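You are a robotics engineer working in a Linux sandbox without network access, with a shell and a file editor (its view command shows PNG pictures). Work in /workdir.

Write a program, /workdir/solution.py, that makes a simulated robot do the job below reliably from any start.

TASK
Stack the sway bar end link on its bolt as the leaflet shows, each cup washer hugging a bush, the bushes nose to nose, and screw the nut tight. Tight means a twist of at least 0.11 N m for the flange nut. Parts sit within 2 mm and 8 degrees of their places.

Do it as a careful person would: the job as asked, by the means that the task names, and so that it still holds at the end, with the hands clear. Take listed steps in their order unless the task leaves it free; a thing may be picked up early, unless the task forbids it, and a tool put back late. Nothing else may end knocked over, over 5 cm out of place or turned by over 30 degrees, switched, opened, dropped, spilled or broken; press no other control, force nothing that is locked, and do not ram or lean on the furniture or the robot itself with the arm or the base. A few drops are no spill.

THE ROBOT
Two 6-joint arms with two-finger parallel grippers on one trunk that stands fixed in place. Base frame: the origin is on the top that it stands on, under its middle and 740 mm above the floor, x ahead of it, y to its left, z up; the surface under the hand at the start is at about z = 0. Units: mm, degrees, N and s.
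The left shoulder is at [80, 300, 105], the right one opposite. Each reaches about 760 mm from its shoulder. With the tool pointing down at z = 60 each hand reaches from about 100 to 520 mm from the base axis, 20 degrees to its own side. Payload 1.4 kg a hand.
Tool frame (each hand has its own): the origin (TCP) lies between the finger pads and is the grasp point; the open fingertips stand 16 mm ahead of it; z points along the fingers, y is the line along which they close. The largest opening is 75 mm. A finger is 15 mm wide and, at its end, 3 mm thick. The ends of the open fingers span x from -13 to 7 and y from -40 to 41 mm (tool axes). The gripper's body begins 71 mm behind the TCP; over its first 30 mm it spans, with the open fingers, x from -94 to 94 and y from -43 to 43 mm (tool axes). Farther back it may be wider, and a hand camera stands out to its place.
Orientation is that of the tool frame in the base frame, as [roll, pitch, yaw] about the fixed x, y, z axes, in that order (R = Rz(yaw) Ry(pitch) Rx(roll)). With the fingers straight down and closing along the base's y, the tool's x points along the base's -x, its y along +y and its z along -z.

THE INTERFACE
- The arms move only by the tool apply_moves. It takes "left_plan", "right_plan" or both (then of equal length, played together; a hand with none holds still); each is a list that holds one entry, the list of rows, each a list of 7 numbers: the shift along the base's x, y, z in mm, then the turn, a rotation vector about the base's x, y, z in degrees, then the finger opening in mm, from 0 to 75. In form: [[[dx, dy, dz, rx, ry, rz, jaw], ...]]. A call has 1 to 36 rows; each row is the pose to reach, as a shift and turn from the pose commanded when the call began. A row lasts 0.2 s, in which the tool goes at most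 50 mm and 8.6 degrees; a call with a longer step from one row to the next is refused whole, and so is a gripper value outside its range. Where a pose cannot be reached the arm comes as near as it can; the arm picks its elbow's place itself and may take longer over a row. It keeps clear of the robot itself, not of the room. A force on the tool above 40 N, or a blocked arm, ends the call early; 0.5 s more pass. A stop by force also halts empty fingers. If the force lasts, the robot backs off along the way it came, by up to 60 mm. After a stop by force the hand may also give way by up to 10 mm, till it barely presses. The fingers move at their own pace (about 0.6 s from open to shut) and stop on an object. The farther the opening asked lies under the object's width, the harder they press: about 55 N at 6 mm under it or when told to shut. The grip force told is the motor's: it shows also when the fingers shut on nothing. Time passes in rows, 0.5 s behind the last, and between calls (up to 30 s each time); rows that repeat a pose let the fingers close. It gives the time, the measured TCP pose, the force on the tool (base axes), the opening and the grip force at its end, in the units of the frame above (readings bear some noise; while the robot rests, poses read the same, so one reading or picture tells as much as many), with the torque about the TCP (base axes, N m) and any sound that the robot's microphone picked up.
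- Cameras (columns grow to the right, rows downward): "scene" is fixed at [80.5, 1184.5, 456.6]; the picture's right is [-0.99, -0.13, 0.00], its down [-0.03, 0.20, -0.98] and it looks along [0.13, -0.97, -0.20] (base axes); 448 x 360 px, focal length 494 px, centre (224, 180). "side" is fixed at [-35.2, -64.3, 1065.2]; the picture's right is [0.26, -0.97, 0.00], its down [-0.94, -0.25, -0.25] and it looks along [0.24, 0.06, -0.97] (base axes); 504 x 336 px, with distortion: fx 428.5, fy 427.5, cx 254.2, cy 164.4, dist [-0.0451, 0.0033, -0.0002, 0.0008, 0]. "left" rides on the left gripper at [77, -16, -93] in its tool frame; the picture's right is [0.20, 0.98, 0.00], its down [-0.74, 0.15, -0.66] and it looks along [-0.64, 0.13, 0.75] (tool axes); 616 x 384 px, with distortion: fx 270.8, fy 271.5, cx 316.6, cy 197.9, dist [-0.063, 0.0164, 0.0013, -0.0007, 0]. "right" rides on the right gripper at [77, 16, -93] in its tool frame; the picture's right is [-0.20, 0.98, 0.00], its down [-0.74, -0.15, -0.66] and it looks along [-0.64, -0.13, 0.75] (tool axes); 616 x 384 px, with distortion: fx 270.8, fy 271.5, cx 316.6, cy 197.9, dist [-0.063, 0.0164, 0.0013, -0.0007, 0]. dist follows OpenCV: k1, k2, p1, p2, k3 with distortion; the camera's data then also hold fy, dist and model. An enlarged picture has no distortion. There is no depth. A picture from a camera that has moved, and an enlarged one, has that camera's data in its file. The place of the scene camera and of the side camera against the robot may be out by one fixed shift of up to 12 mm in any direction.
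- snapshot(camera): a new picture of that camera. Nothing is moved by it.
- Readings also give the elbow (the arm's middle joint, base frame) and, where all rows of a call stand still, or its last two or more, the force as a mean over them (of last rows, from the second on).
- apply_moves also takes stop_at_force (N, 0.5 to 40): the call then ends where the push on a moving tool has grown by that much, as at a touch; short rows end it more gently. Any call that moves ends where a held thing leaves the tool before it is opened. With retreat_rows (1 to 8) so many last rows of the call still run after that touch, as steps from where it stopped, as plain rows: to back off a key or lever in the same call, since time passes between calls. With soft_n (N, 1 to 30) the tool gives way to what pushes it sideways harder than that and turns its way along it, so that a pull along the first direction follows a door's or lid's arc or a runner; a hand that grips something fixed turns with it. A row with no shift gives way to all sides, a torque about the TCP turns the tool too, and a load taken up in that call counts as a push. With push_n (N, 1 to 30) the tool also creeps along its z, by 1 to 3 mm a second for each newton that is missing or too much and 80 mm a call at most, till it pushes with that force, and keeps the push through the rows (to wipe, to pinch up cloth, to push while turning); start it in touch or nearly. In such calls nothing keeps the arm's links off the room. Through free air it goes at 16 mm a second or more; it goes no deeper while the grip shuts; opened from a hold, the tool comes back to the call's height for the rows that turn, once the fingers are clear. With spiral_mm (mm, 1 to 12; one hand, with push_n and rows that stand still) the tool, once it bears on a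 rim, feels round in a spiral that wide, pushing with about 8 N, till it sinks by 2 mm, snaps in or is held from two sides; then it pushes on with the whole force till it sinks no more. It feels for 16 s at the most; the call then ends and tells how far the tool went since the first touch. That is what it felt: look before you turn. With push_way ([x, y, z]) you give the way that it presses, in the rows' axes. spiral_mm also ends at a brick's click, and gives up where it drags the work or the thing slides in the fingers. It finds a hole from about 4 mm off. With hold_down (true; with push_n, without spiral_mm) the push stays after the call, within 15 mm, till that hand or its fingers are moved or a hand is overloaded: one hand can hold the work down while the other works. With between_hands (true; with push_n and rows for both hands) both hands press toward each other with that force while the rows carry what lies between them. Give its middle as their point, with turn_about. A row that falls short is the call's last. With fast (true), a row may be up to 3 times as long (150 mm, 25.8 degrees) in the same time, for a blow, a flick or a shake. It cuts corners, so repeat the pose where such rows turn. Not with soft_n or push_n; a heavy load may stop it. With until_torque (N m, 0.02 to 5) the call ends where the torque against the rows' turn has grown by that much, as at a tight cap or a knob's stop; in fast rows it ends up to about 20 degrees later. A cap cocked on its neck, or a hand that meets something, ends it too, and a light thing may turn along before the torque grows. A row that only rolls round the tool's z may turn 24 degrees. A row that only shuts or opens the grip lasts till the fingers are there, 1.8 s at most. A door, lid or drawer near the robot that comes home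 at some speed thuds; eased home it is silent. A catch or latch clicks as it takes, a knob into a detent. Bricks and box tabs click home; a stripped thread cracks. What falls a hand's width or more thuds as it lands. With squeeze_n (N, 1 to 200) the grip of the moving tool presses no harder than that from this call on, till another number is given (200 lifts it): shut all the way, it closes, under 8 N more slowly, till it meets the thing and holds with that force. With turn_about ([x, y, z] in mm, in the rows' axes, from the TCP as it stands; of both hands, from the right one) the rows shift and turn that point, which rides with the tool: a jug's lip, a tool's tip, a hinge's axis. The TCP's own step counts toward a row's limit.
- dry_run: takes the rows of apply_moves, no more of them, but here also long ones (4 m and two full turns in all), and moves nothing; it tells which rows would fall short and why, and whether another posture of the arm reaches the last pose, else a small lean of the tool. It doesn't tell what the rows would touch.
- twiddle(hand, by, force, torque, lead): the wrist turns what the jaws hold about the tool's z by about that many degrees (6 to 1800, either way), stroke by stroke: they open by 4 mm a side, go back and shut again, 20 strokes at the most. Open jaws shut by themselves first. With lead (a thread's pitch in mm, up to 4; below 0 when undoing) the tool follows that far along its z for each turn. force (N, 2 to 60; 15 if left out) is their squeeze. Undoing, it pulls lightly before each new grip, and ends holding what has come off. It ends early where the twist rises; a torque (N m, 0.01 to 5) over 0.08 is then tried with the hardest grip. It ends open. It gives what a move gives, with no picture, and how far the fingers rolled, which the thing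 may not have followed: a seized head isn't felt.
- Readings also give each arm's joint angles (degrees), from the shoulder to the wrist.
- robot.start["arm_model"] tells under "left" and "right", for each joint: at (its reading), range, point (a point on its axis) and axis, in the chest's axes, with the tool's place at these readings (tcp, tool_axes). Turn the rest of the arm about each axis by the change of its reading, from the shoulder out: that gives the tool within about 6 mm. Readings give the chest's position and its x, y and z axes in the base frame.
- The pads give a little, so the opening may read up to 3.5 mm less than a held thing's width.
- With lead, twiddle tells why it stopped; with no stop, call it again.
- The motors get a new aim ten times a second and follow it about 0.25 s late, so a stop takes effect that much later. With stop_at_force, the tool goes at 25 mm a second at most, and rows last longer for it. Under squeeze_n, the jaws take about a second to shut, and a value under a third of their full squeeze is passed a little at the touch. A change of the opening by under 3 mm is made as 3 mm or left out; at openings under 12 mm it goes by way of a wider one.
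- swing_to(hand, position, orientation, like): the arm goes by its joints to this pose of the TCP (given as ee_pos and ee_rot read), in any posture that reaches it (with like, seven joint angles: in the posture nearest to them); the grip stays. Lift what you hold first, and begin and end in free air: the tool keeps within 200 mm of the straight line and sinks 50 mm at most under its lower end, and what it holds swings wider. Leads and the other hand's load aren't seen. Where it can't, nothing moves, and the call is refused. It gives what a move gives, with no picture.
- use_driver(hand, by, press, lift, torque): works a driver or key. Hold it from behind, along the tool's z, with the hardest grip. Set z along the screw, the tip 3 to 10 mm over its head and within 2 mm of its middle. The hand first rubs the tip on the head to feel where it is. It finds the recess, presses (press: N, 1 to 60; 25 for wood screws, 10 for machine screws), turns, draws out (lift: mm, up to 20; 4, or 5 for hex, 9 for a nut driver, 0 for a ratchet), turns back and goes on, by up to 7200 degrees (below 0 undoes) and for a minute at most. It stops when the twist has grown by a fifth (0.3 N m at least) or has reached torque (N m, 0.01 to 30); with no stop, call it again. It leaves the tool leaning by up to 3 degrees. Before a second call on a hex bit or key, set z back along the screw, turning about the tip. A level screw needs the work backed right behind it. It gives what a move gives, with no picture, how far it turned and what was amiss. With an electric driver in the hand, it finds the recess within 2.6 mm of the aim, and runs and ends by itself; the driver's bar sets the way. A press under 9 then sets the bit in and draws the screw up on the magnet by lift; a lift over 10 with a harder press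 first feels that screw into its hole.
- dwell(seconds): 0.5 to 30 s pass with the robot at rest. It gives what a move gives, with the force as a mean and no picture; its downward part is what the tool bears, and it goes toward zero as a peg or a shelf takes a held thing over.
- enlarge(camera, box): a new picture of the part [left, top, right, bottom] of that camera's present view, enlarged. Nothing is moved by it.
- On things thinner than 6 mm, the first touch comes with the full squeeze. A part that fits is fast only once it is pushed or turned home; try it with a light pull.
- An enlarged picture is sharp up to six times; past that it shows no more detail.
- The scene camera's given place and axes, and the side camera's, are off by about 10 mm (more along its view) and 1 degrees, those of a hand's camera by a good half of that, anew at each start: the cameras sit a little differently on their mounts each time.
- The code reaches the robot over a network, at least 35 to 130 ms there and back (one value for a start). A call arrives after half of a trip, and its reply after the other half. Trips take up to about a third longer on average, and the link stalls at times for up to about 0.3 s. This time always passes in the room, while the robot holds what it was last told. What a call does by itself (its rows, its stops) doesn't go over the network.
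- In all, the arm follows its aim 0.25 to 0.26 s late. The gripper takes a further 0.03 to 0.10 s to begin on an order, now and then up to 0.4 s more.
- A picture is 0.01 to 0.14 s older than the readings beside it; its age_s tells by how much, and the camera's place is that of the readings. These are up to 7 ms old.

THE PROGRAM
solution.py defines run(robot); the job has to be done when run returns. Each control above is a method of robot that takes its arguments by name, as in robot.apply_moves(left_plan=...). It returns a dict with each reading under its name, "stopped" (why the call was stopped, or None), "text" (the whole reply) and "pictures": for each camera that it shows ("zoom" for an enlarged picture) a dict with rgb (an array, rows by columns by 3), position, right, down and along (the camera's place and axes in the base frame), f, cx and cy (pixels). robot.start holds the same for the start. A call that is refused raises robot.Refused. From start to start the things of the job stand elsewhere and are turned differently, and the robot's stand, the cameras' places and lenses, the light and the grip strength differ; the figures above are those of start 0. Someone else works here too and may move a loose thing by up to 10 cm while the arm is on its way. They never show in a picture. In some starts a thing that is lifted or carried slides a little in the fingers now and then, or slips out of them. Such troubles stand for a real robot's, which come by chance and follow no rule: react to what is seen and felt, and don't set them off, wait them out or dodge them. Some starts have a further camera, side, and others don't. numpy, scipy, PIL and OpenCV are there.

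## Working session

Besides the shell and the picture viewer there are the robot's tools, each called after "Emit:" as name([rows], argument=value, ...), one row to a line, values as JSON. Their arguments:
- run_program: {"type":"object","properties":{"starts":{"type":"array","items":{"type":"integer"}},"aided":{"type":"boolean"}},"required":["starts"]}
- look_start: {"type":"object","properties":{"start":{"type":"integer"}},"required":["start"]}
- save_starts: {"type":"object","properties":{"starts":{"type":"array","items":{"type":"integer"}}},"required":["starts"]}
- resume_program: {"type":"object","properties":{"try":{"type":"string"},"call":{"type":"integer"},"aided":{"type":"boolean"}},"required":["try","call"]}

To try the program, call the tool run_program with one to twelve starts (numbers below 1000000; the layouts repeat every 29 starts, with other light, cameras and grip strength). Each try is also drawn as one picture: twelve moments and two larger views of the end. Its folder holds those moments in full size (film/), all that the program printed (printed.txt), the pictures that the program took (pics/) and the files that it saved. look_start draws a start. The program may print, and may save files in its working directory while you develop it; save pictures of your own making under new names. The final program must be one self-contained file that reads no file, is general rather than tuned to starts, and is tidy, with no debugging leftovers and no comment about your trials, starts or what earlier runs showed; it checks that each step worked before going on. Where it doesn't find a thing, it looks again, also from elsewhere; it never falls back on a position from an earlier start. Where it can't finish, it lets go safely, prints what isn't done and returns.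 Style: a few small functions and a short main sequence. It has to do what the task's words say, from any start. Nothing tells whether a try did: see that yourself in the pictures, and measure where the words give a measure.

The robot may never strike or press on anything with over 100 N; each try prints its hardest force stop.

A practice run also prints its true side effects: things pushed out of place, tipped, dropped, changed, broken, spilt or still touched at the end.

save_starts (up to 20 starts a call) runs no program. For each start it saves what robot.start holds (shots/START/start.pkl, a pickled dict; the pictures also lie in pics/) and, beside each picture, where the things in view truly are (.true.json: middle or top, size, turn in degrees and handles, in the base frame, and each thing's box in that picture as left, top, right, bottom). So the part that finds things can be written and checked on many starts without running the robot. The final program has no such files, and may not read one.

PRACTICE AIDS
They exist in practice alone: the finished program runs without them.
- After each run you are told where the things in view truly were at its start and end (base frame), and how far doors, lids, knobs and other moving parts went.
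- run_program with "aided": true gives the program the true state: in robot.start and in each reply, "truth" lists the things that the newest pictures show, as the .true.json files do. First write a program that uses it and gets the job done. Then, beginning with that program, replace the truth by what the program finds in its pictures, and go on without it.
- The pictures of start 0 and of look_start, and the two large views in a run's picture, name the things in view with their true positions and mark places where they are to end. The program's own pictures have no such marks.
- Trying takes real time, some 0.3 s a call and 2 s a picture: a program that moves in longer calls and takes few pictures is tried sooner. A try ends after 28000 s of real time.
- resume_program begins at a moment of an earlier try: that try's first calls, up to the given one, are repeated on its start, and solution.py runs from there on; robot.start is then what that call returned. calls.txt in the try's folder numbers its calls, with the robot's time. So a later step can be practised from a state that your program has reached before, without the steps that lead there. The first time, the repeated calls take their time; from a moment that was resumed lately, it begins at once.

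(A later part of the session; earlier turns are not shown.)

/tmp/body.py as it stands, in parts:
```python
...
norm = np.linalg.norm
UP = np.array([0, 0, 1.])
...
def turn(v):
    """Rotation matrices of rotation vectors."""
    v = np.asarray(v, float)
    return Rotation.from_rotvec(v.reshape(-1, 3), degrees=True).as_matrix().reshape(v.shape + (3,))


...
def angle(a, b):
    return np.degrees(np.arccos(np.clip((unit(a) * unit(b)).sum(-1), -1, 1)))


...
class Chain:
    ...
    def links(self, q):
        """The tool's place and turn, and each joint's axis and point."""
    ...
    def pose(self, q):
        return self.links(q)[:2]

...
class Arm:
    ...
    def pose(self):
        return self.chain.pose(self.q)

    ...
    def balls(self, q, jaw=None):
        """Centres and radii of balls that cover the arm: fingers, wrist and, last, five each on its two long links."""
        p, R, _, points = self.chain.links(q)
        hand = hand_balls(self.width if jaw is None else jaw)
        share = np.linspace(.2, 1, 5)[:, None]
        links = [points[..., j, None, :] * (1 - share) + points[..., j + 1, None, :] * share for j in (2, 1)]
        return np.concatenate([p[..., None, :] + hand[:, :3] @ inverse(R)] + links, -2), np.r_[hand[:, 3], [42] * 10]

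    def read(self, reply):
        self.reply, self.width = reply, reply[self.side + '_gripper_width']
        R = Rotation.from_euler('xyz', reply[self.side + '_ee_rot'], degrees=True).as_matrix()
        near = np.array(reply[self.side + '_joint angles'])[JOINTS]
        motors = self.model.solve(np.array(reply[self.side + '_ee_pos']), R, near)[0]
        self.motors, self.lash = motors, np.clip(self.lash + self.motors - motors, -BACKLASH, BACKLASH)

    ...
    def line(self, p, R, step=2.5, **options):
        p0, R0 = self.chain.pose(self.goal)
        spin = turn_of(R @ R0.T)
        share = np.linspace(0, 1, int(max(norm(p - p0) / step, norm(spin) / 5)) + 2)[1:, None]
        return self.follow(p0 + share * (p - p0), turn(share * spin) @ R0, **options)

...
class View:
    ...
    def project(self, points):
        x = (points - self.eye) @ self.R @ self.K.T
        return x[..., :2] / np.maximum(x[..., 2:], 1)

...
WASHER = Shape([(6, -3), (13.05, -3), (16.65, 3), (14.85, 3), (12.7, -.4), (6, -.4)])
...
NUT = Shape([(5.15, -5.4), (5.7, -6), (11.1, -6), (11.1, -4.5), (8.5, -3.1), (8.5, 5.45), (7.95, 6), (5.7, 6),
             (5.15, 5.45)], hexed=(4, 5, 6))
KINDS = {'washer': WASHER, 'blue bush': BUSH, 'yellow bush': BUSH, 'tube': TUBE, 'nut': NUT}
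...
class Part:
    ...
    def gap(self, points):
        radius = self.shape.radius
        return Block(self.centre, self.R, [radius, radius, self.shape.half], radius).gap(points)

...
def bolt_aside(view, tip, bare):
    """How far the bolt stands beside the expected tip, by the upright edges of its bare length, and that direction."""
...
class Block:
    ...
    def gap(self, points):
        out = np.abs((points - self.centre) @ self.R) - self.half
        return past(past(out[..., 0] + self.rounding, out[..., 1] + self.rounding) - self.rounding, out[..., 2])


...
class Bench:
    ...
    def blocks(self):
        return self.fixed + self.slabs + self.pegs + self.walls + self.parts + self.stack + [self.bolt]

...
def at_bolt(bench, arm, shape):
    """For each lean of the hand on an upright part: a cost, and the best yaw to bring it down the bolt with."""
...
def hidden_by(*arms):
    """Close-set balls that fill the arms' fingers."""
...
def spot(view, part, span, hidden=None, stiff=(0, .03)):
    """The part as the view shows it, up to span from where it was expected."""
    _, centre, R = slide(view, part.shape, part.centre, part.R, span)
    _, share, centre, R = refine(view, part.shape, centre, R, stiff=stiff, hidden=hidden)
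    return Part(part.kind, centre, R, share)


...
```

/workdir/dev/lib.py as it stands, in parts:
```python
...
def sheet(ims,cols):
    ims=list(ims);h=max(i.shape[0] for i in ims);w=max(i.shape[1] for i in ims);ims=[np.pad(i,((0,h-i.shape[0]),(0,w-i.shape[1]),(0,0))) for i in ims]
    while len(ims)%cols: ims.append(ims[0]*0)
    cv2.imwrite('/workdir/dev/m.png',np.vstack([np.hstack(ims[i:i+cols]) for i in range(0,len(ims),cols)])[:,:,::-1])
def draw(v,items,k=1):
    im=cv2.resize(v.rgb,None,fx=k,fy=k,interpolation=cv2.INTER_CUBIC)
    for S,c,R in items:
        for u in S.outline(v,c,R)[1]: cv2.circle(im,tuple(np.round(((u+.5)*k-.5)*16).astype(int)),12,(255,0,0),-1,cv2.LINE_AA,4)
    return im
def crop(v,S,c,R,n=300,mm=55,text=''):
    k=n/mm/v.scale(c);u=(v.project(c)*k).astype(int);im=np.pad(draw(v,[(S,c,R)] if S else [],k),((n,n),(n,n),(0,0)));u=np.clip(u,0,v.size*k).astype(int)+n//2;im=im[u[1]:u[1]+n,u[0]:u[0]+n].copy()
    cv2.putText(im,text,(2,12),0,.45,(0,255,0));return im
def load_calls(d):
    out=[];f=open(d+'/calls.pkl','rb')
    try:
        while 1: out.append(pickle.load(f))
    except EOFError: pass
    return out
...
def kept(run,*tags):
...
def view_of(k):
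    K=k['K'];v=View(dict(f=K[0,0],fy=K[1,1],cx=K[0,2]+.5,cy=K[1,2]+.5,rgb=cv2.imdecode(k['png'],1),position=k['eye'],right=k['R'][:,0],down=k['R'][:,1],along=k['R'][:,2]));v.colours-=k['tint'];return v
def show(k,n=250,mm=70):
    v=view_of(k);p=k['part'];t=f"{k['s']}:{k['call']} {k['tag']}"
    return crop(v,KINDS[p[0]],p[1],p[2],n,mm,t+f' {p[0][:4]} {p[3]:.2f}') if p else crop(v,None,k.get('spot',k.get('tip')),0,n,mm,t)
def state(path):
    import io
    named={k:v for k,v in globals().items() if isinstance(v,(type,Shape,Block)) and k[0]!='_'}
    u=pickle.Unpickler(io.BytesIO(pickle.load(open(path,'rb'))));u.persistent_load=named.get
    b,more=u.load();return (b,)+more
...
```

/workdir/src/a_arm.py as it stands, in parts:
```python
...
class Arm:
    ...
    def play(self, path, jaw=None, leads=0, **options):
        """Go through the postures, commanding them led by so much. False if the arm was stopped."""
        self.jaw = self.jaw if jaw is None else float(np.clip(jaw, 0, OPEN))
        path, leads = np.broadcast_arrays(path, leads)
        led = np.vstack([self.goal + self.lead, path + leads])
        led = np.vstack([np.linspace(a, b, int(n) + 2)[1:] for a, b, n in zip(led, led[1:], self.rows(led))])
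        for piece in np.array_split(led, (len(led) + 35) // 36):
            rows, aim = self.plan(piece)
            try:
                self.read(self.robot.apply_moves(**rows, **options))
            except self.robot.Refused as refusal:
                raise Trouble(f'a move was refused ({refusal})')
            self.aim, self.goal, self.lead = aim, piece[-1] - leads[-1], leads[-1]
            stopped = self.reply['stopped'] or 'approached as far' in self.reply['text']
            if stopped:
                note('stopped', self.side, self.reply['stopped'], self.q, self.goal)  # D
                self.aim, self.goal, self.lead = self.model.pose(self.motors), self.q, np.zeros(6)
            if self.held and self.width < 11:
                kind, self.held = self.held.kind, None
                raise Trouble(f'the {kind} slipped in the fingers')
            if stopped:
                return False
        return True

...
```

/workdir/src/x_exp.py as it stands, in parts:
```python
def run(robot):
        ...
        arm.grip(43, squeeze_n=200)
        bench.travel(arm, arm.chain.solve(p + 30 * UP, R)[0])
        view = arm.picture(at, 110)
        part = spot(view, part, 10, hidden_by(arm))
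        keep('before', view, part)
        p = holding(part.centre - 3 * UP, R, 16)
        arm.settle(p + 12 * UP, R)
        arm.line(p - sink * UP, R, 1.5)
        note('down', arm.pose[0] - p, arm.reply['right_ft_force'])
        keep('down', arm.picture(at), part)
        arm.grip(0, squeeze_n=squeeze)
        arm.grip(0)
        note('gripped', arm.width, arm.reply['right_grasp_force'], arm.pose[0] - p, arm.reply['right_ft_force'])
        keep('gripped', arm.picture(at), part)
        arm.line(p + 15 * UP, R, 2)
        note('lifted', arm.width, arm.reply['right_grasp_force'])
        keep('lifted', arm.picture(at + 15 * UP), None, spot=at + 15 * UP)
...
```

View /workdir/dev/m.png

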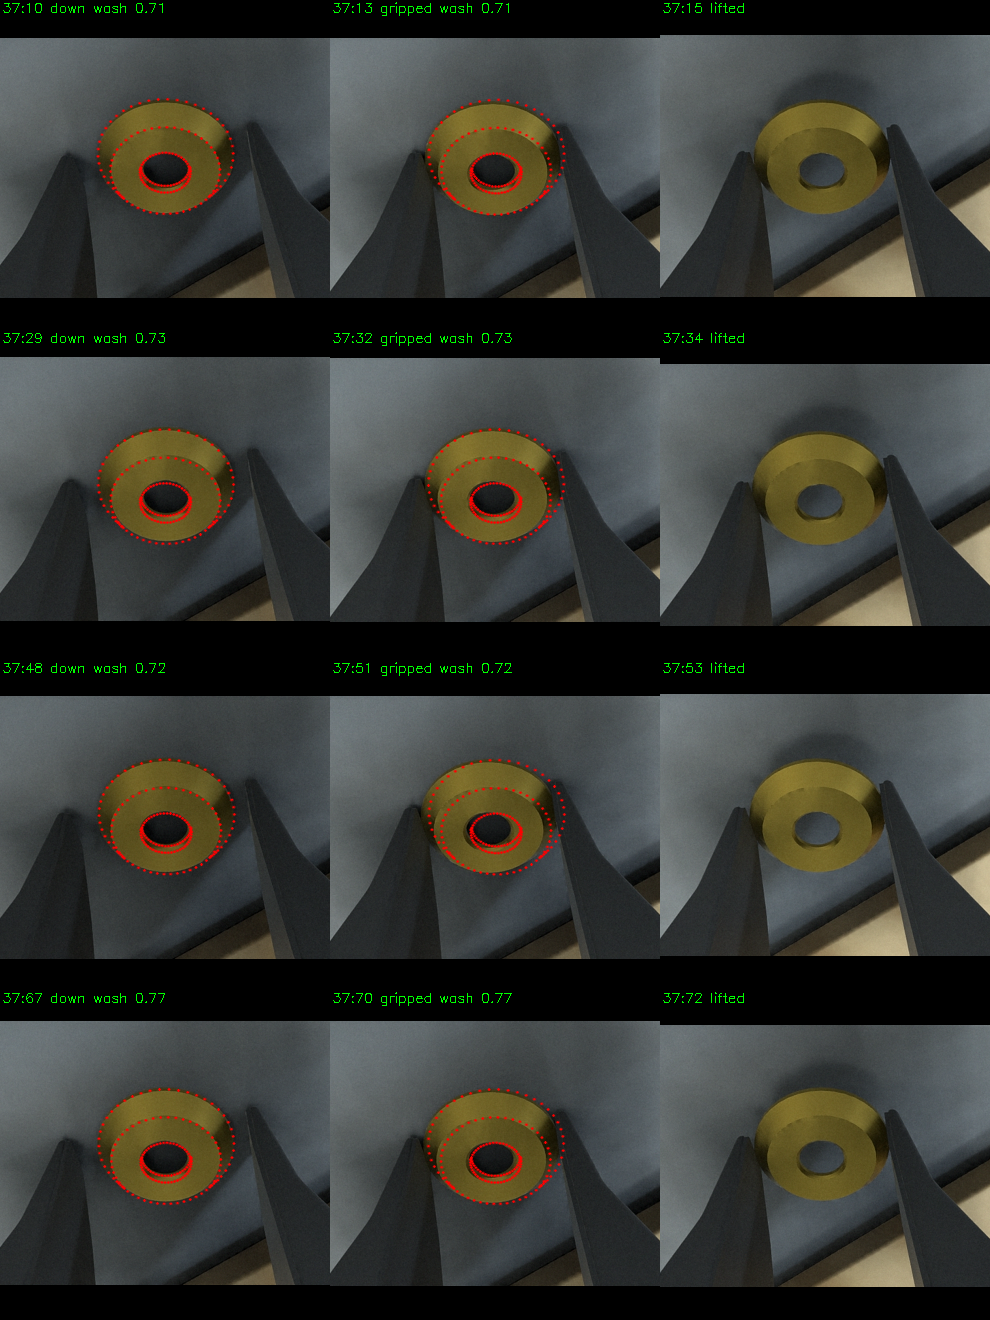

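```bash
cd /workdir && grep -n -B12 -A1 "TROUBLE" runs/020_start33/log.txt | cut -c1-200 | head -48; echo; grep -n -B9 -A1 "TROUBLE" runs/020_start30/log.txt | cut -c1-200 | head -12;  grep -n -B9 -A1 "TROUBLE" runs/020_start34/log.txt | cut -c1-200 | head -12
```

```text
171-[270 39] on [  0.37   0.32 -10.47] 0.49
172-[271 39] carried [ 0.13 -0.04 -0.68] [0.8, -0.8, 0.6] [0.01, 0.03, 0.02]
173-[274 39] look [301.49 -81.97 135.2 ] left 0.57
174-[275 39] travel left [54.68  4.58 81.36 60.5  88.33  7.51] 0
175-[277 39] seat washer [300.49 -81.21 133.37] [0. 0. 1.] 0.61
176-[277 39] seat [-0.23 -0.19 -2.63] 0.86
177-[277 39] checkpoint 6 277
178-[277 40] stand by [ 48.28 -12.12  87.77  69.2   83.9   -2.91] 0.78
179-[278 40] travel left [ 48.28 -12.12  87.77  69.2   83.9   -2.91] 0
180-[280 40] plan yellow bush 1 True right -0.28 [ 210.18 -178.97   10.86] [ 54.24 -11.78 139.29  54.1  119.21  96.59] 42.0 42.68 30.0 [-0.    0.    9.87]
181-[282 40] travel right [ 59.86 -13.14 131.94  65.85 118.72 102.96] 0
182-[284 40] before yellow bush [ 217.71 -178.77   19.48] [ 0.02 -0.02  1.  ] 0.06
183:[284 40] TROUBLE the yellow bush is not where it was
184-[284 40] checkpoint trouble284 284
--
220-[374 46] look [338. 230.  20.] left 0.67
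221-[375 46] travel left [  7.33  -8.14 108.96  63.79  80.85 -16.06] 0
222-[377 46] find washer [337.06 232.24  24.27] [-0. -0. -1.] 0.77
223-[377 46] look [ 294. -130.    8.] right 0.08
224-[378 47] find nut [ 294.61 -135.13   13.52] [-0.01 -0.01  1.  ] 0.7
225-[378 48] stand by [ 26.97 -20.94 108.53  44.91  65.86   2.73] 0.78
226-[379 48] travel left [ 26.97 -20.94 108.53  44.91  65.86   2.73] 0
227-[381 48] plan yellow bush 1 True right -0.52 [216.2  -93.22  10.27] [ 42.83  -2.76 132.19  41.31  60.69 -73.61] 42.0 42.68 30.0 [-0.    0.    9.87]
228-[383 48] travel right [ 38.06  -5.91 126.57  52.83  60.19 -79.09] 0
229-[385 48] before yellow bush [216.26 -92.69   9.96] [0.01 0.   1.  ] 0.81
230-[390 48] made up [14.56  0.28 13.11] [0.6, -4.7, 10.2]
231-[391 48] gripped 0.0 37.0 [19.04  1.11  9.78] [1.1, -3.6, 3.7]
232:[394 48] TROUBLE the fingers did not get hold of the yellow bush
233-[394 48] checkpoint trouble394 394
--
375-[620 64] under washer [301.15 -81.56 171.96] [-0.  0. -1.] 0.65
376-[620 64] nut gap 13.64 194.45
377-[622 64] held nut [302.81 -78.8  202.72] [ 0.01 -0.01  1.  ] 0.61
378-[626 64] held nut [303.69 -80.02 202.56] [-0. -0.  1.] 0.6
379-[626 65] beside nut [303.81 -80.1  203.22] [-0. -0.  1.] 0.4
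380-[626 65] align [-1.45 -0.74] 0.27 [ 0.  -0.7] [302.06 -81.36 188.  ] [1.62 1.37 8.56] 8.69 [1.53 1.02 0.61]
381-[627 65] aligned [ 0.62  0.28 -0.32]
382-[628 65] entered [0.48 0.07 7.24] [0.1, 0.4, 2.9]
383-[629 65] wiggled 3.5 [1.56 3.74 7.89] [0.2, 1.1, -0.8]
384-[630 65] nut nut [303.66 -81.7  195.08] [0.02 0.01 1.  ] 0.49
385-[630 65] under washer [301.01 -81.51 171.95] [-0.  0. -1.] 0.65
386-[630 65] nut gap 14.34 195.12
387:[631 65] TROUBLE the nut did not go onto the bolt
388-[631 65] checkpoint trouble631 631
--
652-[1052 78] regrip 66 16.0 [-1.44 -0.01  0.53] [-0.45  0.55 -0.52]
653-[1053 78] stopped right stopped in row 2 (right hand): the torque grew by the amount asked; the commanded pose is now the measured one [ 37.43  -2.74  92.43  63.74  73.7  -30.52] [ 47.78  -3.34  9
654-[1053 78] stroke False [ 4.09 -4.71  1.21] [303.58 -81.44 188.  ] [-1.6, -0.4, -0.2] [-0.02, -0.14, -0.1] 16.0

187-[294 36] stand by [20.57  3.22 88.13 64.74 57.8  -0.5 ] 0.89
188-[295 36] travel right [20.57  3.22 88.13 64.74 57.8  -0.5 ] 0
189-[297 36] plan yellow bush 1 True left -0.52 [200.88  -6.91   9.02] [ 60.8    2.5  129.38  21.01  78.14 -11.91] 42.0 -26.21 30.0 [-0.   -0.   12.87]
190-[299 36] travel left [ 59.48  -5.11 128.06  30.13  77.5  -13.08] 1
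191-[302 37] before yellow bush [198.34  -5.29   9.14] [ 0. -0.  1.] 0.81
192-[304 37] made up [0.24 0.99 0.71] [-0.4, 1.3, 0.2]
193-[305 37] gripped 26.5 50.0 [ 0.11  0.98 -0.16] [0.0, 1.4, 1.9]
194-[307 37] travel left [ 25.65 -11.93  91.5   72.55  86.93   2.88] 1
195-[308 37] stopped left stopped in row 9 (left hand): the held thing left the tool; the commanded pose is now the measured one [ 48.14 -21.66  99.8   59.25  92.66  -9.63] [ 47.48 -22.27  98.87  60.5
196:[308 37] TROUBLE the yellow bush slipped in the fingers
197-[308 37] checkpoint trouble308 308
--
59-[120 26] checkpoint 1 120
60-[120 27] stand by [ 57.09 -12.43  96.17  40.31  91.38 -12.92] 0.12
61-[121 27] plan blue bush 1 True left -0.48 [426.65 211.81   8.28] [  9.17  13.9  115.97  25.96  74.35 -26.23] 42.0 -27.02 30.0 [-0.   -0.   12.87]
62-[123 27] travel left [  7.32   7.56 114.99  33.75  73.57 -27.97] 2
63-[127 27] before blue bush [425.85 211.01   8.37] [ 0.01 -0.    1.  ] 0.8
64-[132 27] made up [-0.45 -0.28 -1.99] [-0.4, -0.1, -0.2]
65-[133 27] gripped 26.7 54.6 [ 0.1  -0.32 -1.55] [-1.0, -0.2, -0.6]
66-[135 27] travel left [ 26.42 -11.35  91.22  72.    88.99   0.62] 1
67-[136 27] stopped left stopped in row 6 (left hand): the held thing left the tool; the commanded pose is now the measured one [ 13.84  -8.08  98.33  62.19  76.49 -13.39] [ 15.71 -14.73  93.5   71.87
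68:[136 27] TROUBLE the blue bush slipped in the fingers
69-[136 27] checkpoint trouble136 136
--
```

```bash
cd /workdir/dev && python - <<'E'
from lib import *
for s in (30,33,37):
    b,=state(f'/workdir/runs/020_start{s}/state_5.pkl')
    LEANS=np.arange(0,111,5.)
    for arm in b.arms:
        c,y=at_bolt(b,arm,WASHER);print(s,b.tip,arm.side,c)
print(arm.chain.limits)
E
```

```text
30 [306.07 171.11 188.  ] left [ inf 0.79 0.34 0.   0.25 0.5  0.83 1.25 1.66 2.17 2.65 3.02 3.4  4.37 5.67  inf  inf  inf  inf  inf]
30 [306.07 171.11 188.  ] right [ inf  inf  inf  inf  inf 1.24 1.21 1.26 1.34 1.5  1.75 2.   2.25 2.5  2.75 3.1  3.66  inf  inf  inf]
33 [301.49 -81.97 188.  ] left [ inf  inf  inf 0.51 0.4  0.5  0.75 1.   1.25 1.5  1.75 2.06 2.48 2.94 3.48 3.82 4.37  inf  inf  inf]
33 [301.49 -81.97 188.  ] right [ inf 0.66 0.25 0.   0.25 0.5  0.75 1.08 1.51 1.94 2.52 2.92 3.32 4.17 5.36 6.42 7.28  inf  inf  inf]
37 [ 307.66 -137.72  188.  ] left [ inf  inf  inf  inf 1.16 0.93 0.95 1.02 1.25 1.5  1.75 2.   2.25 2.51 2.89 3.26 3.73  inf  inf  inf]
37 [ 307.66 -137.72  188.  ] right [ inf 0.71 0.29 0.   0.25 0.5  0.78 1.21 1.63 2.13 2.63 3.01 3.41 4.33 5.63 6.9   inf  inf  inf  inf]
[[-145.  -85.    5.  -86.   10. -114.]
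 [ 170.  115.  172.   86.  170.  114.]]
```

```bash
cd /workdir/dev && sed -n 345,392p ../runs/020_start33/log.txt | cut -c1-180; python - <<'E'
from lib import *
C=load_calls('/workdir/runs/020_start33')
for i in range(384,394):
    n,k,r=C[i]
    print(i,n,r.get('right_ee_pos'),r.get('right_ee_rot'),r.get('right_ft_force'),r.get('right_gripper_width'),r.get('right_joint angles'),r['stopped'],r['text'][:200].replace('\n',' ') if n=='apply_moves' else '')
K=[k for k in kept('020_start33') if k['call'] in (284,385)]
K2=[k for k in kept('020_start33','held','beside','nut') if 600<k['call']<631]
sheet([cv2.resize(view_of(k).rgb,(440,274)) for k in K]+[show(k,274,60) for k in K2[-10:]],4)
E
```

```text
[581 63] travel left [33.43 -2.16 87.32 63.46 75.91  3.48] 0
[583 63] plan nut 1 True right 0.86 [ 293.28 -135.06   13.37] [ 21.17  -7.57 138.65  25.37  54.92 -55.09] 31.0 72.72 40.0 [ 2.33 -0.   15.37]
[585 63] travel right [ 15.23 -12.24 134.49  38.37  52.93 -62.07] 1
[588 63] before nut [ 294.86 -133.36   12.69] [ 0.01 -0.01  1.  ] 0.63
[590 63] made up [-0.79 -0.01  0.99] [-0.5, -0.3, 1.0]
[591 63] gripped 16.1 53.9 [-0.98 -0.04  0.67] [-0.3, 0.0, 1.2]
[593 63] travel right [ 33.78  -8.6   91.82  62.02  66.3  -31.79] 2
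[596 63] stand by [ 46.58 -16.78 103.57  57.72  94.55  40.99] 1.07
[597 63] travel left [ 46.58 -16.78 103.57  57.72  94.55  40.99] 0
[599 63] held nut [296.65 -86.52 220.96] [0.02 0.06 1.  ] 0.61
[603 63] held nut [303.14 -80.03 203.01] [0.04 0.05 1.  ] 0.59
[603 63] beside nut [303.83 -79.5  203.4 ] [0.04 0.05 1.  ] 0.39
[603 63] align [-1.11 -1.72] 3.76 [ 0.4 -0.7] [301.7  -81.46 188.  ] [1.2  1.12 9.03] 8.88 [1.54 1.36 1.68]
[606 63] held nut [303.25 -80.98 201.2 ] [-0.01  0.01  1.  ] 0.57
[606 63] beside nut [303.33 -81.03 201.57] [-0.01  0.01  1.  ] 0.4
[606 63] align [-0.95 -0.42] 0.76 [ 0.6 -0.5] [301.85 -81.44 188.  ] [1.45 0.39 7.2 ] 7.24 [ 1.22  0.62 -0.86]
[607 63] aligned [0.18 0.36 0.72]
[608 64] entered [0.1  0.31 7.02] [0.1, -0.6, 3.0]
[609 64] wiggled 3.5 [2.09 3.82 7.62] [-1.1, -0.6, -0.4]
[610 64] nut nut [304.1  -81.9  195.01] [0.02 0.   1.  ] 0.49
[610 64] under washer [300.46 -81.29 171.93] [-0. -0. -1.] 0.66
[610 64] nut gap 14.26 195.07
[612 64] held nut [301.68 -78.7  201.68] [ 0.01 -0.01  1.  ] 0.59
[616 64] held nut [303.15 -79.7  201.81] [-0. -0.  1.] 0.58
[616 64] beside nut [302.93 -80.06 202.29] [-0. -0.  1.] 0.38
[616 64] align [-0.66 -0.99] 0.16 [ 0.3 -0.6] [301.95 -81.4  188.  ] [1.2  1.72 7.81] 7.99 [ 1.12  1.29 -0.16]
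[617 64] aligned [-0.4  -0.77 -1.29]
[618 64] entered [1.23 0.23 7.25] [0.3, -0.1, 4.3]
[619 64] wiggled 3.5 [0.96 3.17 7.91] [-0.5, -0.3, 0.0]
[620 64] nut nut [303.46 -81.71 194.41] [0.05 0.06 1.  ] 0.52
[620 64] under washer [301.15 -81.56 171.96] [-0.  0. -1.] 0.65
[620 64] nut gap 13.64 194.45
[622 64] held nut [302.81 -78.8  202.72] [ 0.01 -0.01  1.  ] 0.61
[626 64] held nut [303.69 -80.02 202.56] [-0. -0.  1.] 0.6
[626 65] beside nut [303.81 -80.1  203.22] [-0. -0.  1.] 0.4
[626 65] align [-1.45 -0.74] 0.27 [ 0.  -0.7] [302.06 -81.36 188.  ] [1.62 1.37 8.56] 8.69 [1.53 1.02 0.61]
[627 65] aligned [ 0.62  0.28 -0.32]
[628 65] entered [0.48 0.07 7.24] [0.1, 0.4, 2.9]
[629 65] wiggled 3.5 [1.56 3.74 7.89] [0.2, 1.1, -0.8]
[630 65] nut nut [303.66 -81.7  195.08] [0.02 0.01 1.  ] 0.49
[630 65] under washer [301.01 -81.51 171.95] [-0.  0. -1.] 0.65
[630 65] nut gap 14.34 195.12
[631 65] TROUBLE the nut did not go onto the bolt
[631 65] checkpoint trouble631 631
[633 65] put down [150. -20.   0.] 115.07
[633 65] stand by [ 42.16 -24.26  99.64  63.9  100.76  25.25] 0.78
[634 65] travel left [ 42.16 -24.26  99.64  63.9  100.76  25.25] 0
[636 65] travel right [ 73.09  -2.88 118.16  42.8   90.3    0.15] 1
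384 enlarge None None None None None None 
385 apply_moves [228.5, -98.1, 42.5] [-178.3, 31.0, -60.8] [0.2, 0.2, 0.8] 42.0 [40.0, -4.8, 0.0, 128.8, 47.7, 60.0, -76.5] None clock: 624.4 left_ee_pos: [302.3, 101.7, 237.9] left_ee_rot: [-153.6, 46.5, 156.8] left_ft_force: [-0.1, 0.7, 1.3] left_torque: [-0.01, 0.01, 0.0] left_gripper_width: 74.6 left_grasp_force: 0.1 left_j
386 apply_moves [236.7, -88.0, 37.2] [-174.8, 31.6, -60.8] [0.5, -3.4, 3.0] 42.0 [40.7, -4.9, 0.0, 130.7, 41.5, 60.5, -73.6] None clock: 627.0 left_ee_pos: [302.2, 101.7, 237.9] left_ee_rot: [-153.6, 46.5, 156.8] left_ft_force: [0.1, 0.4, 0.1] left_torque: [0.05, 0.02, -0.01] left_gripper_width: 74.6 left_grasp_force: 0.0 left_j
387 apply_moves [236.9, -87.9, 36.8] [-175.0, 31.6, -61.4] [-0.1, -4.9, 6.2] 42.1 [40.8, -4.9, 0.0, 130.8, 41.1, 60.6, -73.0] None clock: 627.8 left_ee_pos: [302.2, 101.7, 237.9] left_ee_rot: [-153.6, 46.5, 156.8] left_ft_force: [0.7, -0.1, 0.8] left_torque: [0.02, 0.0, 0.04] left_gripper_width: 74.6 left_grasp_force: 0.1 left_jo
388 apply_moves [236.7, -87.7, 36.6] [-174.9, 31.6, -61.4] [0.3, -4.7, 6.8] 42.1 [40.8, -4.9, 0.0, 130.9, 41.0, 60.6, -72.9] None clock: 628.6 left_ee_pos: [302.2, 101.7, 237.9] left_ee_rot: [-153.6, 46.5, 156.8] left_ft_force: [0.6, 0.5, 0.5] left_torque: [0.03, 0.0, 0.01] left_gripper_width: 74.6 left_grasp_force: 0.0 left_joi
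389 apply_moves [236.2, -87.8, 35.4] [-175.2, 31.5, -61.4] [0.6, -4.7, 10.2] 42.2 [40.9, -4.6, 0.0, 130.9, 41.0, 60.6, -73.0] None clock: 629.3 left_ee_pos: [302.1, 101.6, 237.9] left_ee_rot: [-153.6, 46.5, 156.8] left_ft_force: [1.2, 0.9, 0.4] left_torque: [0.01, 0.0, 0.04] left_gripper_width: 74.6 left_grasp_force: 0.2 left_joi
390 apply_moves [240.8, -86.8, 32.6] [-173.3, 30.9, -60.3] [1.1, -3.6, 3.7] 0.0 [41.0, -4.8, 0.0, 131.7, 38.9, 61.5, -73.2] None clock: 630.7 left_ee_pos: [302.1, 101.6, 237.9] left_ee_rot: [-153.6, 46.5, 156.8] left_ft_force: [0.9, -0.3, 0.8] left_mean force: [0.62, 0.13, 0.59] left_torque: [0.02, 0.0, 0.01] left_gripper_width
391 apply_moves [242.7, -77.7, 36.1] [-171.3, 31.0, -58.3] [-2.4, -4.9, 3.6] 41.6 [42.3, -4.7, 0.0, 131.2, 37.6, 61.8, -73.0] None clock: 631.9 left_ee_pos: [302.1, 101.6, 237.9] left_ee_rot: [-153.6, 46.5, 156.8] left_ft_force: [0.0, -0.7, 0.9] left_mean force: [0.49, -0.37, 0.79] left_torque: [0.02, -0.01, -0.01] left_gripper_w
392 apply_moves [237.6, -117.1, 87.3] [-178.5, 30.8, -60.6] [-0.4, 1.6, -1.2] 42.1 [35.4, -7.5, 0.0, 120.5, 61.7, 59.6, -82.2] None clock: 634.5 left_ee_pos: [302.0, 101.4, 237.6] left_ee_rot: [-153.6, 46.5, 156.8] left_ft_force: [1.1, 0.6, 0.1] left_torque: [0.01, -0.01, 0.01] left_gripper_width: 74.6 left_grasp_force: 0.0 left_j
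393 apply_moves [237.3, -116.2, 89.1] [-178.0, 30.8, -60.3] [0.1, 0.6, -0.7] 75.0 [35.6, -7.9, 0.0, 120.5, 61.6, 59.6, -82.0] None clock: 635.7 left_ee_pos: [302.0, 101.3, 237.6] left_ee_rot: [-153.6, 46.5, 156.8] left_ft_force: [0.8, 0.3, 0.7] left_mean force: [0.78, -0.06, 0.31] left_torque: [0.04, 0.02, -0.03] left_gripper_wid
```

View /workdir/dev/m.png

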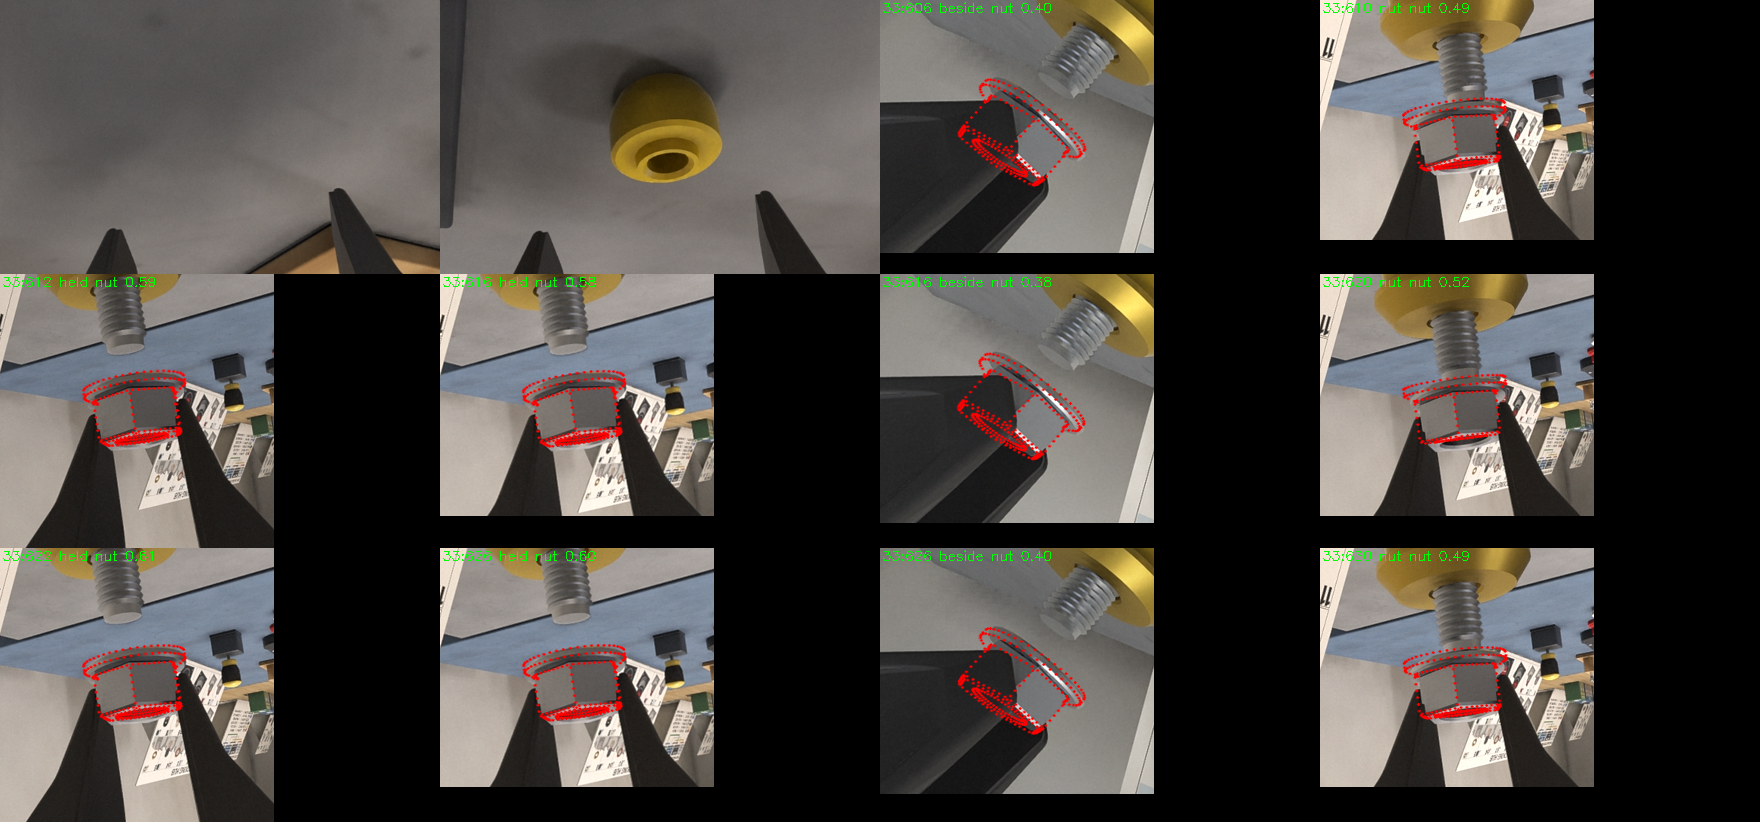

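```bash
cd /workdir && for d in runs/020_*; do echo == $d; grep -E "plan|aligned|entered|wiggled|TROUBLE" $d/log.txt | awk '/plan/{k=$4" "$5} /entered|wiggled/{print k, $0}' | cut -c1-110 | awk '{printf "%s\n",$0}' | grep -E "wiggled|nut|entered.* [3-9]\.[0-9]+ *\] " ; done
```

```text
== runs/020_start30
blue bush [141 25] entered [0.47 0.03 6.27] [-1.0, -2.1, 3.6]
blue bush [142 26] wiggled 2.5 [0.95 1.29 7.43] [-0.1, -1.3, -0.2]
blue bush [143 26] wiggled 4.5 [0.31 1.85 7.29] [-0.4, -1.9, -0.6]
blue bush [151 26] entered [0.71 0.15 6.53] [-1.8, -1.7, 3.2]
blue bush [152 26] wiggled 2.5 [1.39 1.07 7.5 ] [-2.5, -2.3, -0.6]
blue bush [153 26] wiggled 4.5 [-0.04 -0.56  0.28] [-1.8, -3.1, 0.0]
yellow bush [446 47] entered [ 0.19 -0.63  6.45] [-0.1, 0.0, 2.2]
yellow bush [447 47] wiggled 2.5 [ 0.01 -0.58  6.34] [-1.4, -3.3, -0.4]
yellow bush [448 47] wiggled 4.5 [-1.   -0.62 -0.51] [-1.0, -3.0, -0.9]
nut 1 [535 53] entered [-0.45 -0.24  2.69] [-1.3, -1.5, 3.5]
nut 1 [536 53] wiggled 3.5 [-0.61  0.02  3.01] [0.3, -1.3, -0.2]
== runs/020_start33
blue bush [144 29] entered [-0.97 -0.51  8.08] [-1.8, -0.1, 4.6]
blue bush [145 29] wiggled 2.5 [-0.72 -0.05 -0.06] [-2.1, -1.4, -0.9]
yellow bush [512 57] entered [-1.17 -0.36  3.54] [0.2, 0.4, 0.9]
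yellow bush [513 57] wiggled 2.5 [-0.9  -0.34 -0.27] [-1.3, -1.5, -0.6]
yellow bush [540 59] entered [-0.91 -1.26  5.89] [-0.7, 0.5, 1.7]
yellow bush [541 59] wiggled 2.5 [-0.51 -0.52  0.09] [-0.4, -1.4, -1.8]
nut 1 [608 64] entered [0.1  0.31 7.02] [0.1, -0.6, 3.0]
nut 1 [609 64] wiggled 3.5 [2.09 3.82 7.62] [-1.1, -0.6, -0.4]
nut 1 [618 64] entered [1.23 0.23 7.25] [0.3, -0.1, 4.3]
nut 1 [619 64] wiggled 3.5 [0.96 3.17 7.91] [-0.5, -0.3, 0.0]
nut 1 [628 65] entered [0.48 0.07 7.24] [0.1, 0.4, 2.9]
nut 1 [629 65] wiggled 3.5 [1.56 3.74 7.89] [0.2, 1.1, -0.8]
nut 1 [754 72] entered [-1.3   0.05  5.38] [0.5, -0.1, 3.2]
nut 1 [755 72] wiggled 3.5 [-2.11 -0.21  3.17] [0.4, -0.5, 2.4]
== runs/020_start34
blue bush [303 41] entered [-0.48  1.19  3.04] [0.9, -0.2, 1.0]
nut 1 [524 55] entered [-0.3  0.1  3.7] [1.2, -0.3, 3.1]
nut 1 [525 55] wiggled 3.5 [-0.11  0.8   3.1 ] [0.3, -2.1, 1.1]
== runs/020_start35
blue bush [181 32] entered [-0.3  -0.32  8.05] [-0.4, 1.1, 3.3]
blue bush [182 32] wiggled 2.5 [-0.39  0.12 -0.64] [-0.7, -1.7, -0.9]
nut 1 [406 46] entered [-0.13  0.79  1.91] [0.6, -2.1, 2.7]
nut 1 [407 46] wiggled 3.5 [-0.07  0.97  2.15] [0.4, -2.0, 1.8]
== runs/020_start37
blue bush [183 29] entered [ 0.46 -0.3   6.61] [-0.6, -0.1, 4.0]
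blue bush [184 29] wiggled 2.5 [0.54 0.33 1.39] [-1.8, -0.9, -0.8]
washer -1 [219 32] entered [ 1.1  -0.06  3.92] [0.3, 0.7, 2.8]
washer -1 [220 32] wiggled 2.5 [-0.12  1.19  1.09] [-0.5, -0.9, -1.6]
yellow bush [322 38] entered [-1.06 -0.08  3.06] [1.0, -0.3, 0.3]
== runs/020_start38
blue bush [177 31] entered [-0.23 -0.65  9.39] [-0.4, 0.6, 3.9]
blue bush [178 31] wiggled 2.5 [-0.32 -0.86 -0.68] [-0.3, 0.0, 0.4]
washer -1 [360 43] entered [0.99 0.01 3.99] [0.2, -1.1, 2.5]
washer -1 [361 43] wiggled 2.5 [ 0.73 -0.57  0.84] [-0.4, -1.1, -0.4]
nut 1 [391 45] entered [ 1.13 -0.24  2.16] [1.0, -1.8, 2.7]
nut 1 [392 45] wiggled 3.5 [ 1.2  -0.15  2.13] [1.8, -1.4, 2.5]
== runs/020_start61
blue bush [175 30] entered [-0.06  0.4   5.37] [0.5, 1.9, 2.3]
blue bush [176 30] wiggled 2.5 [ 0.09  0.18 -0.88] [-1.3, -1.4, -1.4]
yellow bush [319 41] entered [ 0.29 -0.05  5.54] [-0.1, 1.7, 3.6]
yellow bush [320 41] wiggled 2.5 [-0.28  0.03 -1.38] [-1.8, -1.1, -1.0]
washer -1 [351 43] entered [0.36 0.34 3.35] [0.4, -1.4, 2.9]
nut 1 [382 44] entered [-1.01  0.1   1.7 ] [0.4, -1.1, 0.0]
nut 1 [383 44] wiggled 3.5 [-0.96  0.23  2.23] [-0.2, -2.3, 3.2]
== runs/020_start87
blue bush [143 30] entered [-1.74 -0.91  5.49] [0.6, 0.6, 0.9]
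blue bush [144 30] wiggled 2.5 [-1.47  0.19 -1.85] [-2.0, -1.4, -1.2]
washer -1 [206 35] entered [ 0.27 -0.28  3.81] [1.6, -0.8, 3.2]
washer -1 [207 35] wiggled 2.5 [0.93 0.28 1.15] [1.2, -1.3, 1.2]
yellow bush [298 41] entered [ 0.96 -0.32  6.83] [-3.6, -0.8, 4.5]
yellow bush [299 41] wiggled 2.5 [-0.65  0.54  1.03] [0.3, -0.5, -1.0]
yellow bush [327 43] entered [1.33 0.75 9.69] [-0.5, -0.7, 4.2]
yellow bush [328 43] wiggled 2.5 [4.32 3.81 9.81] [-1.3, -2.0, -0.2]
yellow bush [335 43] entered [-0.42 -1.26  3.31] [-0.4, 0.6, 1.0]
washer -1 [365 45] entered [ 0.31 -0.5   3.77] [0.9, -0.5, 1.8]
washer -1 [366 45] wiggled 2.5 [0.55 0.11 0.78] [-0.1, -0.1, 0.6]
nut 1 [398 47] entered [-1.41 -0.75  3.09] [1.2, 1.6, 3.4]
nut 1 [399 47] wiggled 3.5 [-1.63 -0.64  2.76] [-0.8, -2.5, -0.1]
```

```bash
cd /workdir/dev && python - <<'E'
from lib import *
b,=state('/workdir/runs/020_start33/state_trouble394.pkl')
C=load_calls('/workdir/runs/020_start33')
arm=b.arms[1]
for i in (385,386,389):
    arm.read(C[i][2]); balls,r=arm.balls(arm.q)
    print(i,arm.pose[0])
    for B in b.blocks():
        g=B.gap(balls)-r
        if g.min()<15: print('  ',getattr(B,'kind',''),B.centre,getattr(B,'half',''),g.min().round(1),g.argmin(),balls[g.argmin()],r[g.argmin()])
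    print('other',(distance.cdist(balls,arm.other.balls(arm.other.q)[0])-r[:,None]-arm.other.balls(arm.other.q)[1]).min())
print(arm.chain.links(arm.q)[3])
E
ls ../runs/020_start33/film | head -20
```

```text
385 [ 225.52 -106.68   39.27]
   yellow bush [216.26 -92.69   9.96]  10.2 20 [ 202.06 -110.7    27.03] 1.5
   washer [301.49 -81.97 135.2 ]  13.0 40 [247.05 -92.16 128.04] 26.0
other 140.02034140113966
386 [233.71 -96.95  33.14]
    [300. -80.   0.] [23. 23. 46.] 10.7 11 [260.84 -93.3   46.5 ] 5.5
   yellow bush [216.26 -92.69   9.96]  -3.5 21 [ 212.43 -103.24   17.5 ] 1.5
   blue bush [301.56 -81.97  75.1 ]  12.6 18 [ 269.94 -102.3    77.99] 11.0
   washer [301.49 -81.97  84.2 ]  9.4 42 [ 264.66 -110.11  106.46] 26.0
   tube [301.49 -81.97 109.7 ]  12.3 42 [ 264.66 -110.11  106.46] 26.0
   washer [301.49 -81.97 135.2 ]  8.2 40 [252.01 -85.9  123.12] 26.0
    [300. -80.   0.] [  6.   6. 188.] 14.4 42 [ 264.66 -110.11  106.46] 26.0
other 136.68827846708177
389 [233.26 -96.74  31.59]
    [   0.    0. -500.] [2000. 2000.  500.] 14.5 21 [ 211.8  -103.     16.05] 1.5
    [300. -80.   0.] [23. 23. 46.] 10.7 14 [263.9  -97.74  57.89] 7.0
    [300. -80.   0.] [56. 35.  8.] 14.3 2 [252.48 -83.38  17.69] 1.5
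   yellow bush [216.26 -92.69   9.96]  -4.2 21 [ 211.8  -103.     16.05] 1.5
   blue bush [301.56 -81.97  75.1 ]  12.3 42 [ 264.38 -109.82  104.85] 26.0
   washer [301.49 -81.97  84.2 ]  8.6 42 [ 264.38 -109.82  104.85] 26.0
   tube [301.49 -81.97 109.7 ]  12.3 42 [ 264.38 -109.82  104.85] 26.0
   washer [301.49 -81.97 135.2 ]  8.7 40 [251.95 -85.45 121.46] 26.0
    [300. -80.   0.] [  6.   6. 188.] 14.5 42 [ 264.38 -109.82  104.85] 26.0
other 137.2098384546556
[[  62.62 -302.21   64.38]
 [  77.69 -289.12  105.29]
 [  61.22 -301.43  368.58]
 [ 238.34 -151.86  269.2 ]
 [ 278.61 -118.13  203.77]
 [ 242.09 -126.29  166.3 ]]
00_0s.png
01_53s.png
02_102s.png
03_203s.png
04_320s.png
05_491s.png
06_721s.png
07_892s.png
08_1100s.png
09_1429s.png
10_1757s.png
11_2154s.png
```

```bash
cd /workdir/dev && python - <<'E'
from lib import *
b,=state('/workdir/runs/020_start33/state_trouble631.pkl')
arm=b.arms[1]
p,R,ax,pts=arm.chain.links(np.array([0,25,76,79,90,0.]));print((pts-p)@R); print(ax@R)
K=[k for k in kept('020_start33','held','beside') if k['call'] in (606,616)]
ims=[]
for k in K:
    v=view_of(k);tip=np.array([301.9,-81.4,188]);a,ac=bolt_aside(v,tip,13)
    kk=2.5;im=draw(v,[(NUT,k['part'][1],k['part'][2])],kk)
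    for s in (-4.75,0,4.75):
        u=((v.project(np.array([tip+(a+s)*ac+h*UP for h in (-14,25)]))+.5)*kk-.5).astype(int);cv2.line(im,tuple(u[0]),tuple(u[1]),(0,255,0),1,cv2.LINE_AA)
    c=k['part'][1];u=((v.project(np.array([c-12*UP,c+12*UP]))+.5)*kk-.5).astype(int);cv2.line(im,tuple(u[0]),tuple(u[1]),(255,0,255),1,cv2.LINE_AA)
    u=(v.project(tip+6*UP)*kk).astype(int);ims.append(np.pad(im,((300,300),(300,300),(0,0)))[u[1]+50:u[1]+550,u[0]+50:u[0]+550]);print(k['tag'],a,ac,v.eye)
sheet(ims,2)
E
```

```text
[[ 330.96   -0.92   61.35]
 [ 312.26   -0.52   19.85]
 [ 207.59    1.6  -222.61]
 [ -44.01    0.8  -240.31]
 [ -83.51   -0.14 -166.29]
 [ -44.02   -0.02 -131.  ]]
[[ 0.03  0.01 -1.  ]
 [-0.    1.    0.01]
 [-0.    1.    0.01]
 [-0.    1.    0.01]
 [ 1.    0.    0.  ]
 [ 0.    0.    1.  ]]
held 0.4 [ 0.92 -0.39  0.  ] [ 256.36 -189.69  220.2 ]
beside -0.3 [-0.73 -0.68  0.  ] [142.41  90.21 255.91]
held 0.3 [ 0.92 -0.39  0.  ] [ 256.42 -189.15  219.75]
beside -0.5 [-0.73 -0.68  0.  ] [142.11  90.31 255.61]
```

View /workdir/dev/m.png

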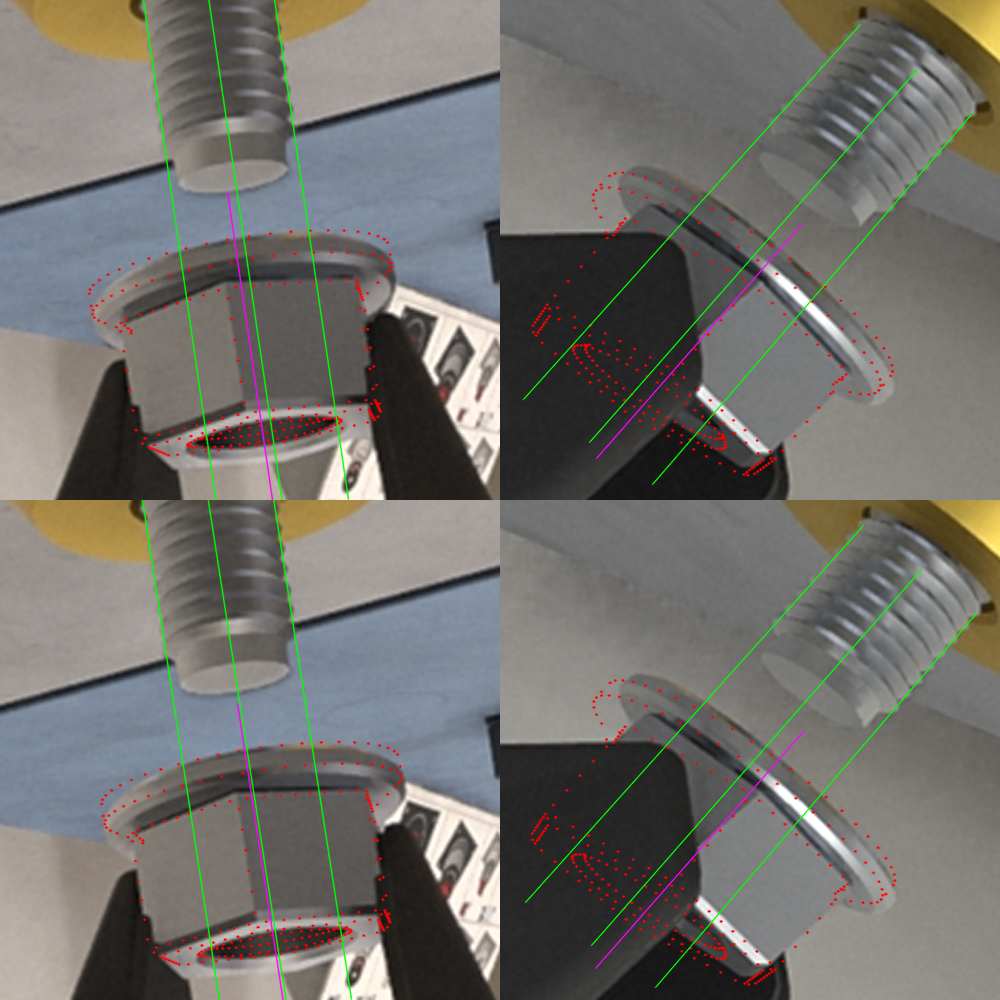

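```bash
cd /workdir/dev && cat > t_held.py <<'E'
from lib import *
import time,types
K=kept('020_*','held')
seen=set();out=[];t0=time.time();n=0
for k in K:
    if (k['s'],k['call']) in seen: continue
    seen.add((k['s'],k['call']))
    v=view_of(k);arm=types.SimpleNamespace(pose=k['tool'],width=k['width']);hid=hidden_by(arm)
    kind,c,R0,sh=k['part'];p,R=arm.pose
    c=p+R@((c-p)@R*[1,0,1])
    fits=[spot(v,Part(kind,c,R@turn([roll,piv,0])@R.T@R0),4,hid) for roll,piv in ((0,0),(0,7),(0,-7),(0,14),(0,-14),(8,0),(-8,0))]
    best=max(fits,key=lambda f:f.share);n+=1
    d=angle(best.R[:,2],R0[:,2])
    if d>2 or norm(best.centre-k['part'][1])>2.5:
        print(k['s'],k['call'],kind,'%.2f -> %.2f'%(sh,best.share),'tilt %.1f'%d,(best.centre-k['part'][1]),np.array([f.share for f in fits]))
        out+=[crop(v,KINDS[kind],k['part'][1],R0,260,48,f"{k['s']}:{k['call']} old {sh:.2f}"),crop(v,best.shape,best.centre,best.R,260,48,f"new {best.share:.2f}")]
print(n,(time.time()-t0)/n)
sheet(out[:36],6)
E
python t_held.py
```

```text
33 238 tube 0.73 -> 0.82 tilt 2.3 [-0.75 -0.53  0.27] [0.73 0.72 0.82 0.58 0.59 0.48 0.73]
33 603 nut 0.59 -> 0.60 tilt 7.0 [0.88 1.95 0.18] [0.59 0.56 0.58 0.47 0.6  0.55 0.57]
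33 606 nut 0.57 -> 0.63 tilt 7.4 [1.31 3.78 0.09] [0.57 0.54 0.59 0.52 0.63 0.56 0.58]
33 612 nut 0.59 -> 0.63 tilt 7.4 [1.38 3.92 0.14] [0.6  0.59 0.59 0.52 0.63 0.58 0.59]
33 616 nut 0.58 -> 0.65 tilt 7.5 [1.25 3.72 0.15] [0.59 0.58 0.56 0.52 0.65 0.58 0.58]
33 622 nut 0.61 -> 0.65 tilt 7.6 [1.33 3.81 0.13] [0.6  0.59 0.61 0.52 0.65 0.59 0.59]
33 626 nut 0.60 -> 0.62 tilt 7.3 [1.18 3.5  0.18] [0.6  0.57 0.56 0.51 0.62 0.6  0.61]
35 402 nut 0.59 -> 0.65 tilt 3.4 [ 2.82 -1.09 -0.91] [0.61 0.55 0.65 0.54 0.48 0.57 0.62]
35 405 nut 0.62 -> 0.67 tilt 3.6 [ 3.21 -1.24 -0.84] [0.62 0.59 0.67 0.56 0.67 0.58 0.62]
37 376 washer 0.38 -> 0.78 tilt 8.2 [ 1.23 -3.8   0.18] [0.41 0.46 0.41 0.45 0.38 0.78 0.37]
38 231 tube 0.72 -> 0.76 tilt 13.8 [ 0.64 -0.56  0.6 ] [0.71 0.76 0.7  0.76 0.56 0.71 0.46]
38 235 tube 0.63 -> 0.75 tilt 13.4 [ 1.14 -0.9   0.52] [0.64 0.75 0.64 0.75 0.53 0.66 0.26]
61 235 tube 0.63 -> 0.67 tilt 14.1 [ 0.97 -1.02  0.37] [0.65 0.66 0.65 0.67 0.55 0.5  0.25]
186 0.4256365260770244
```

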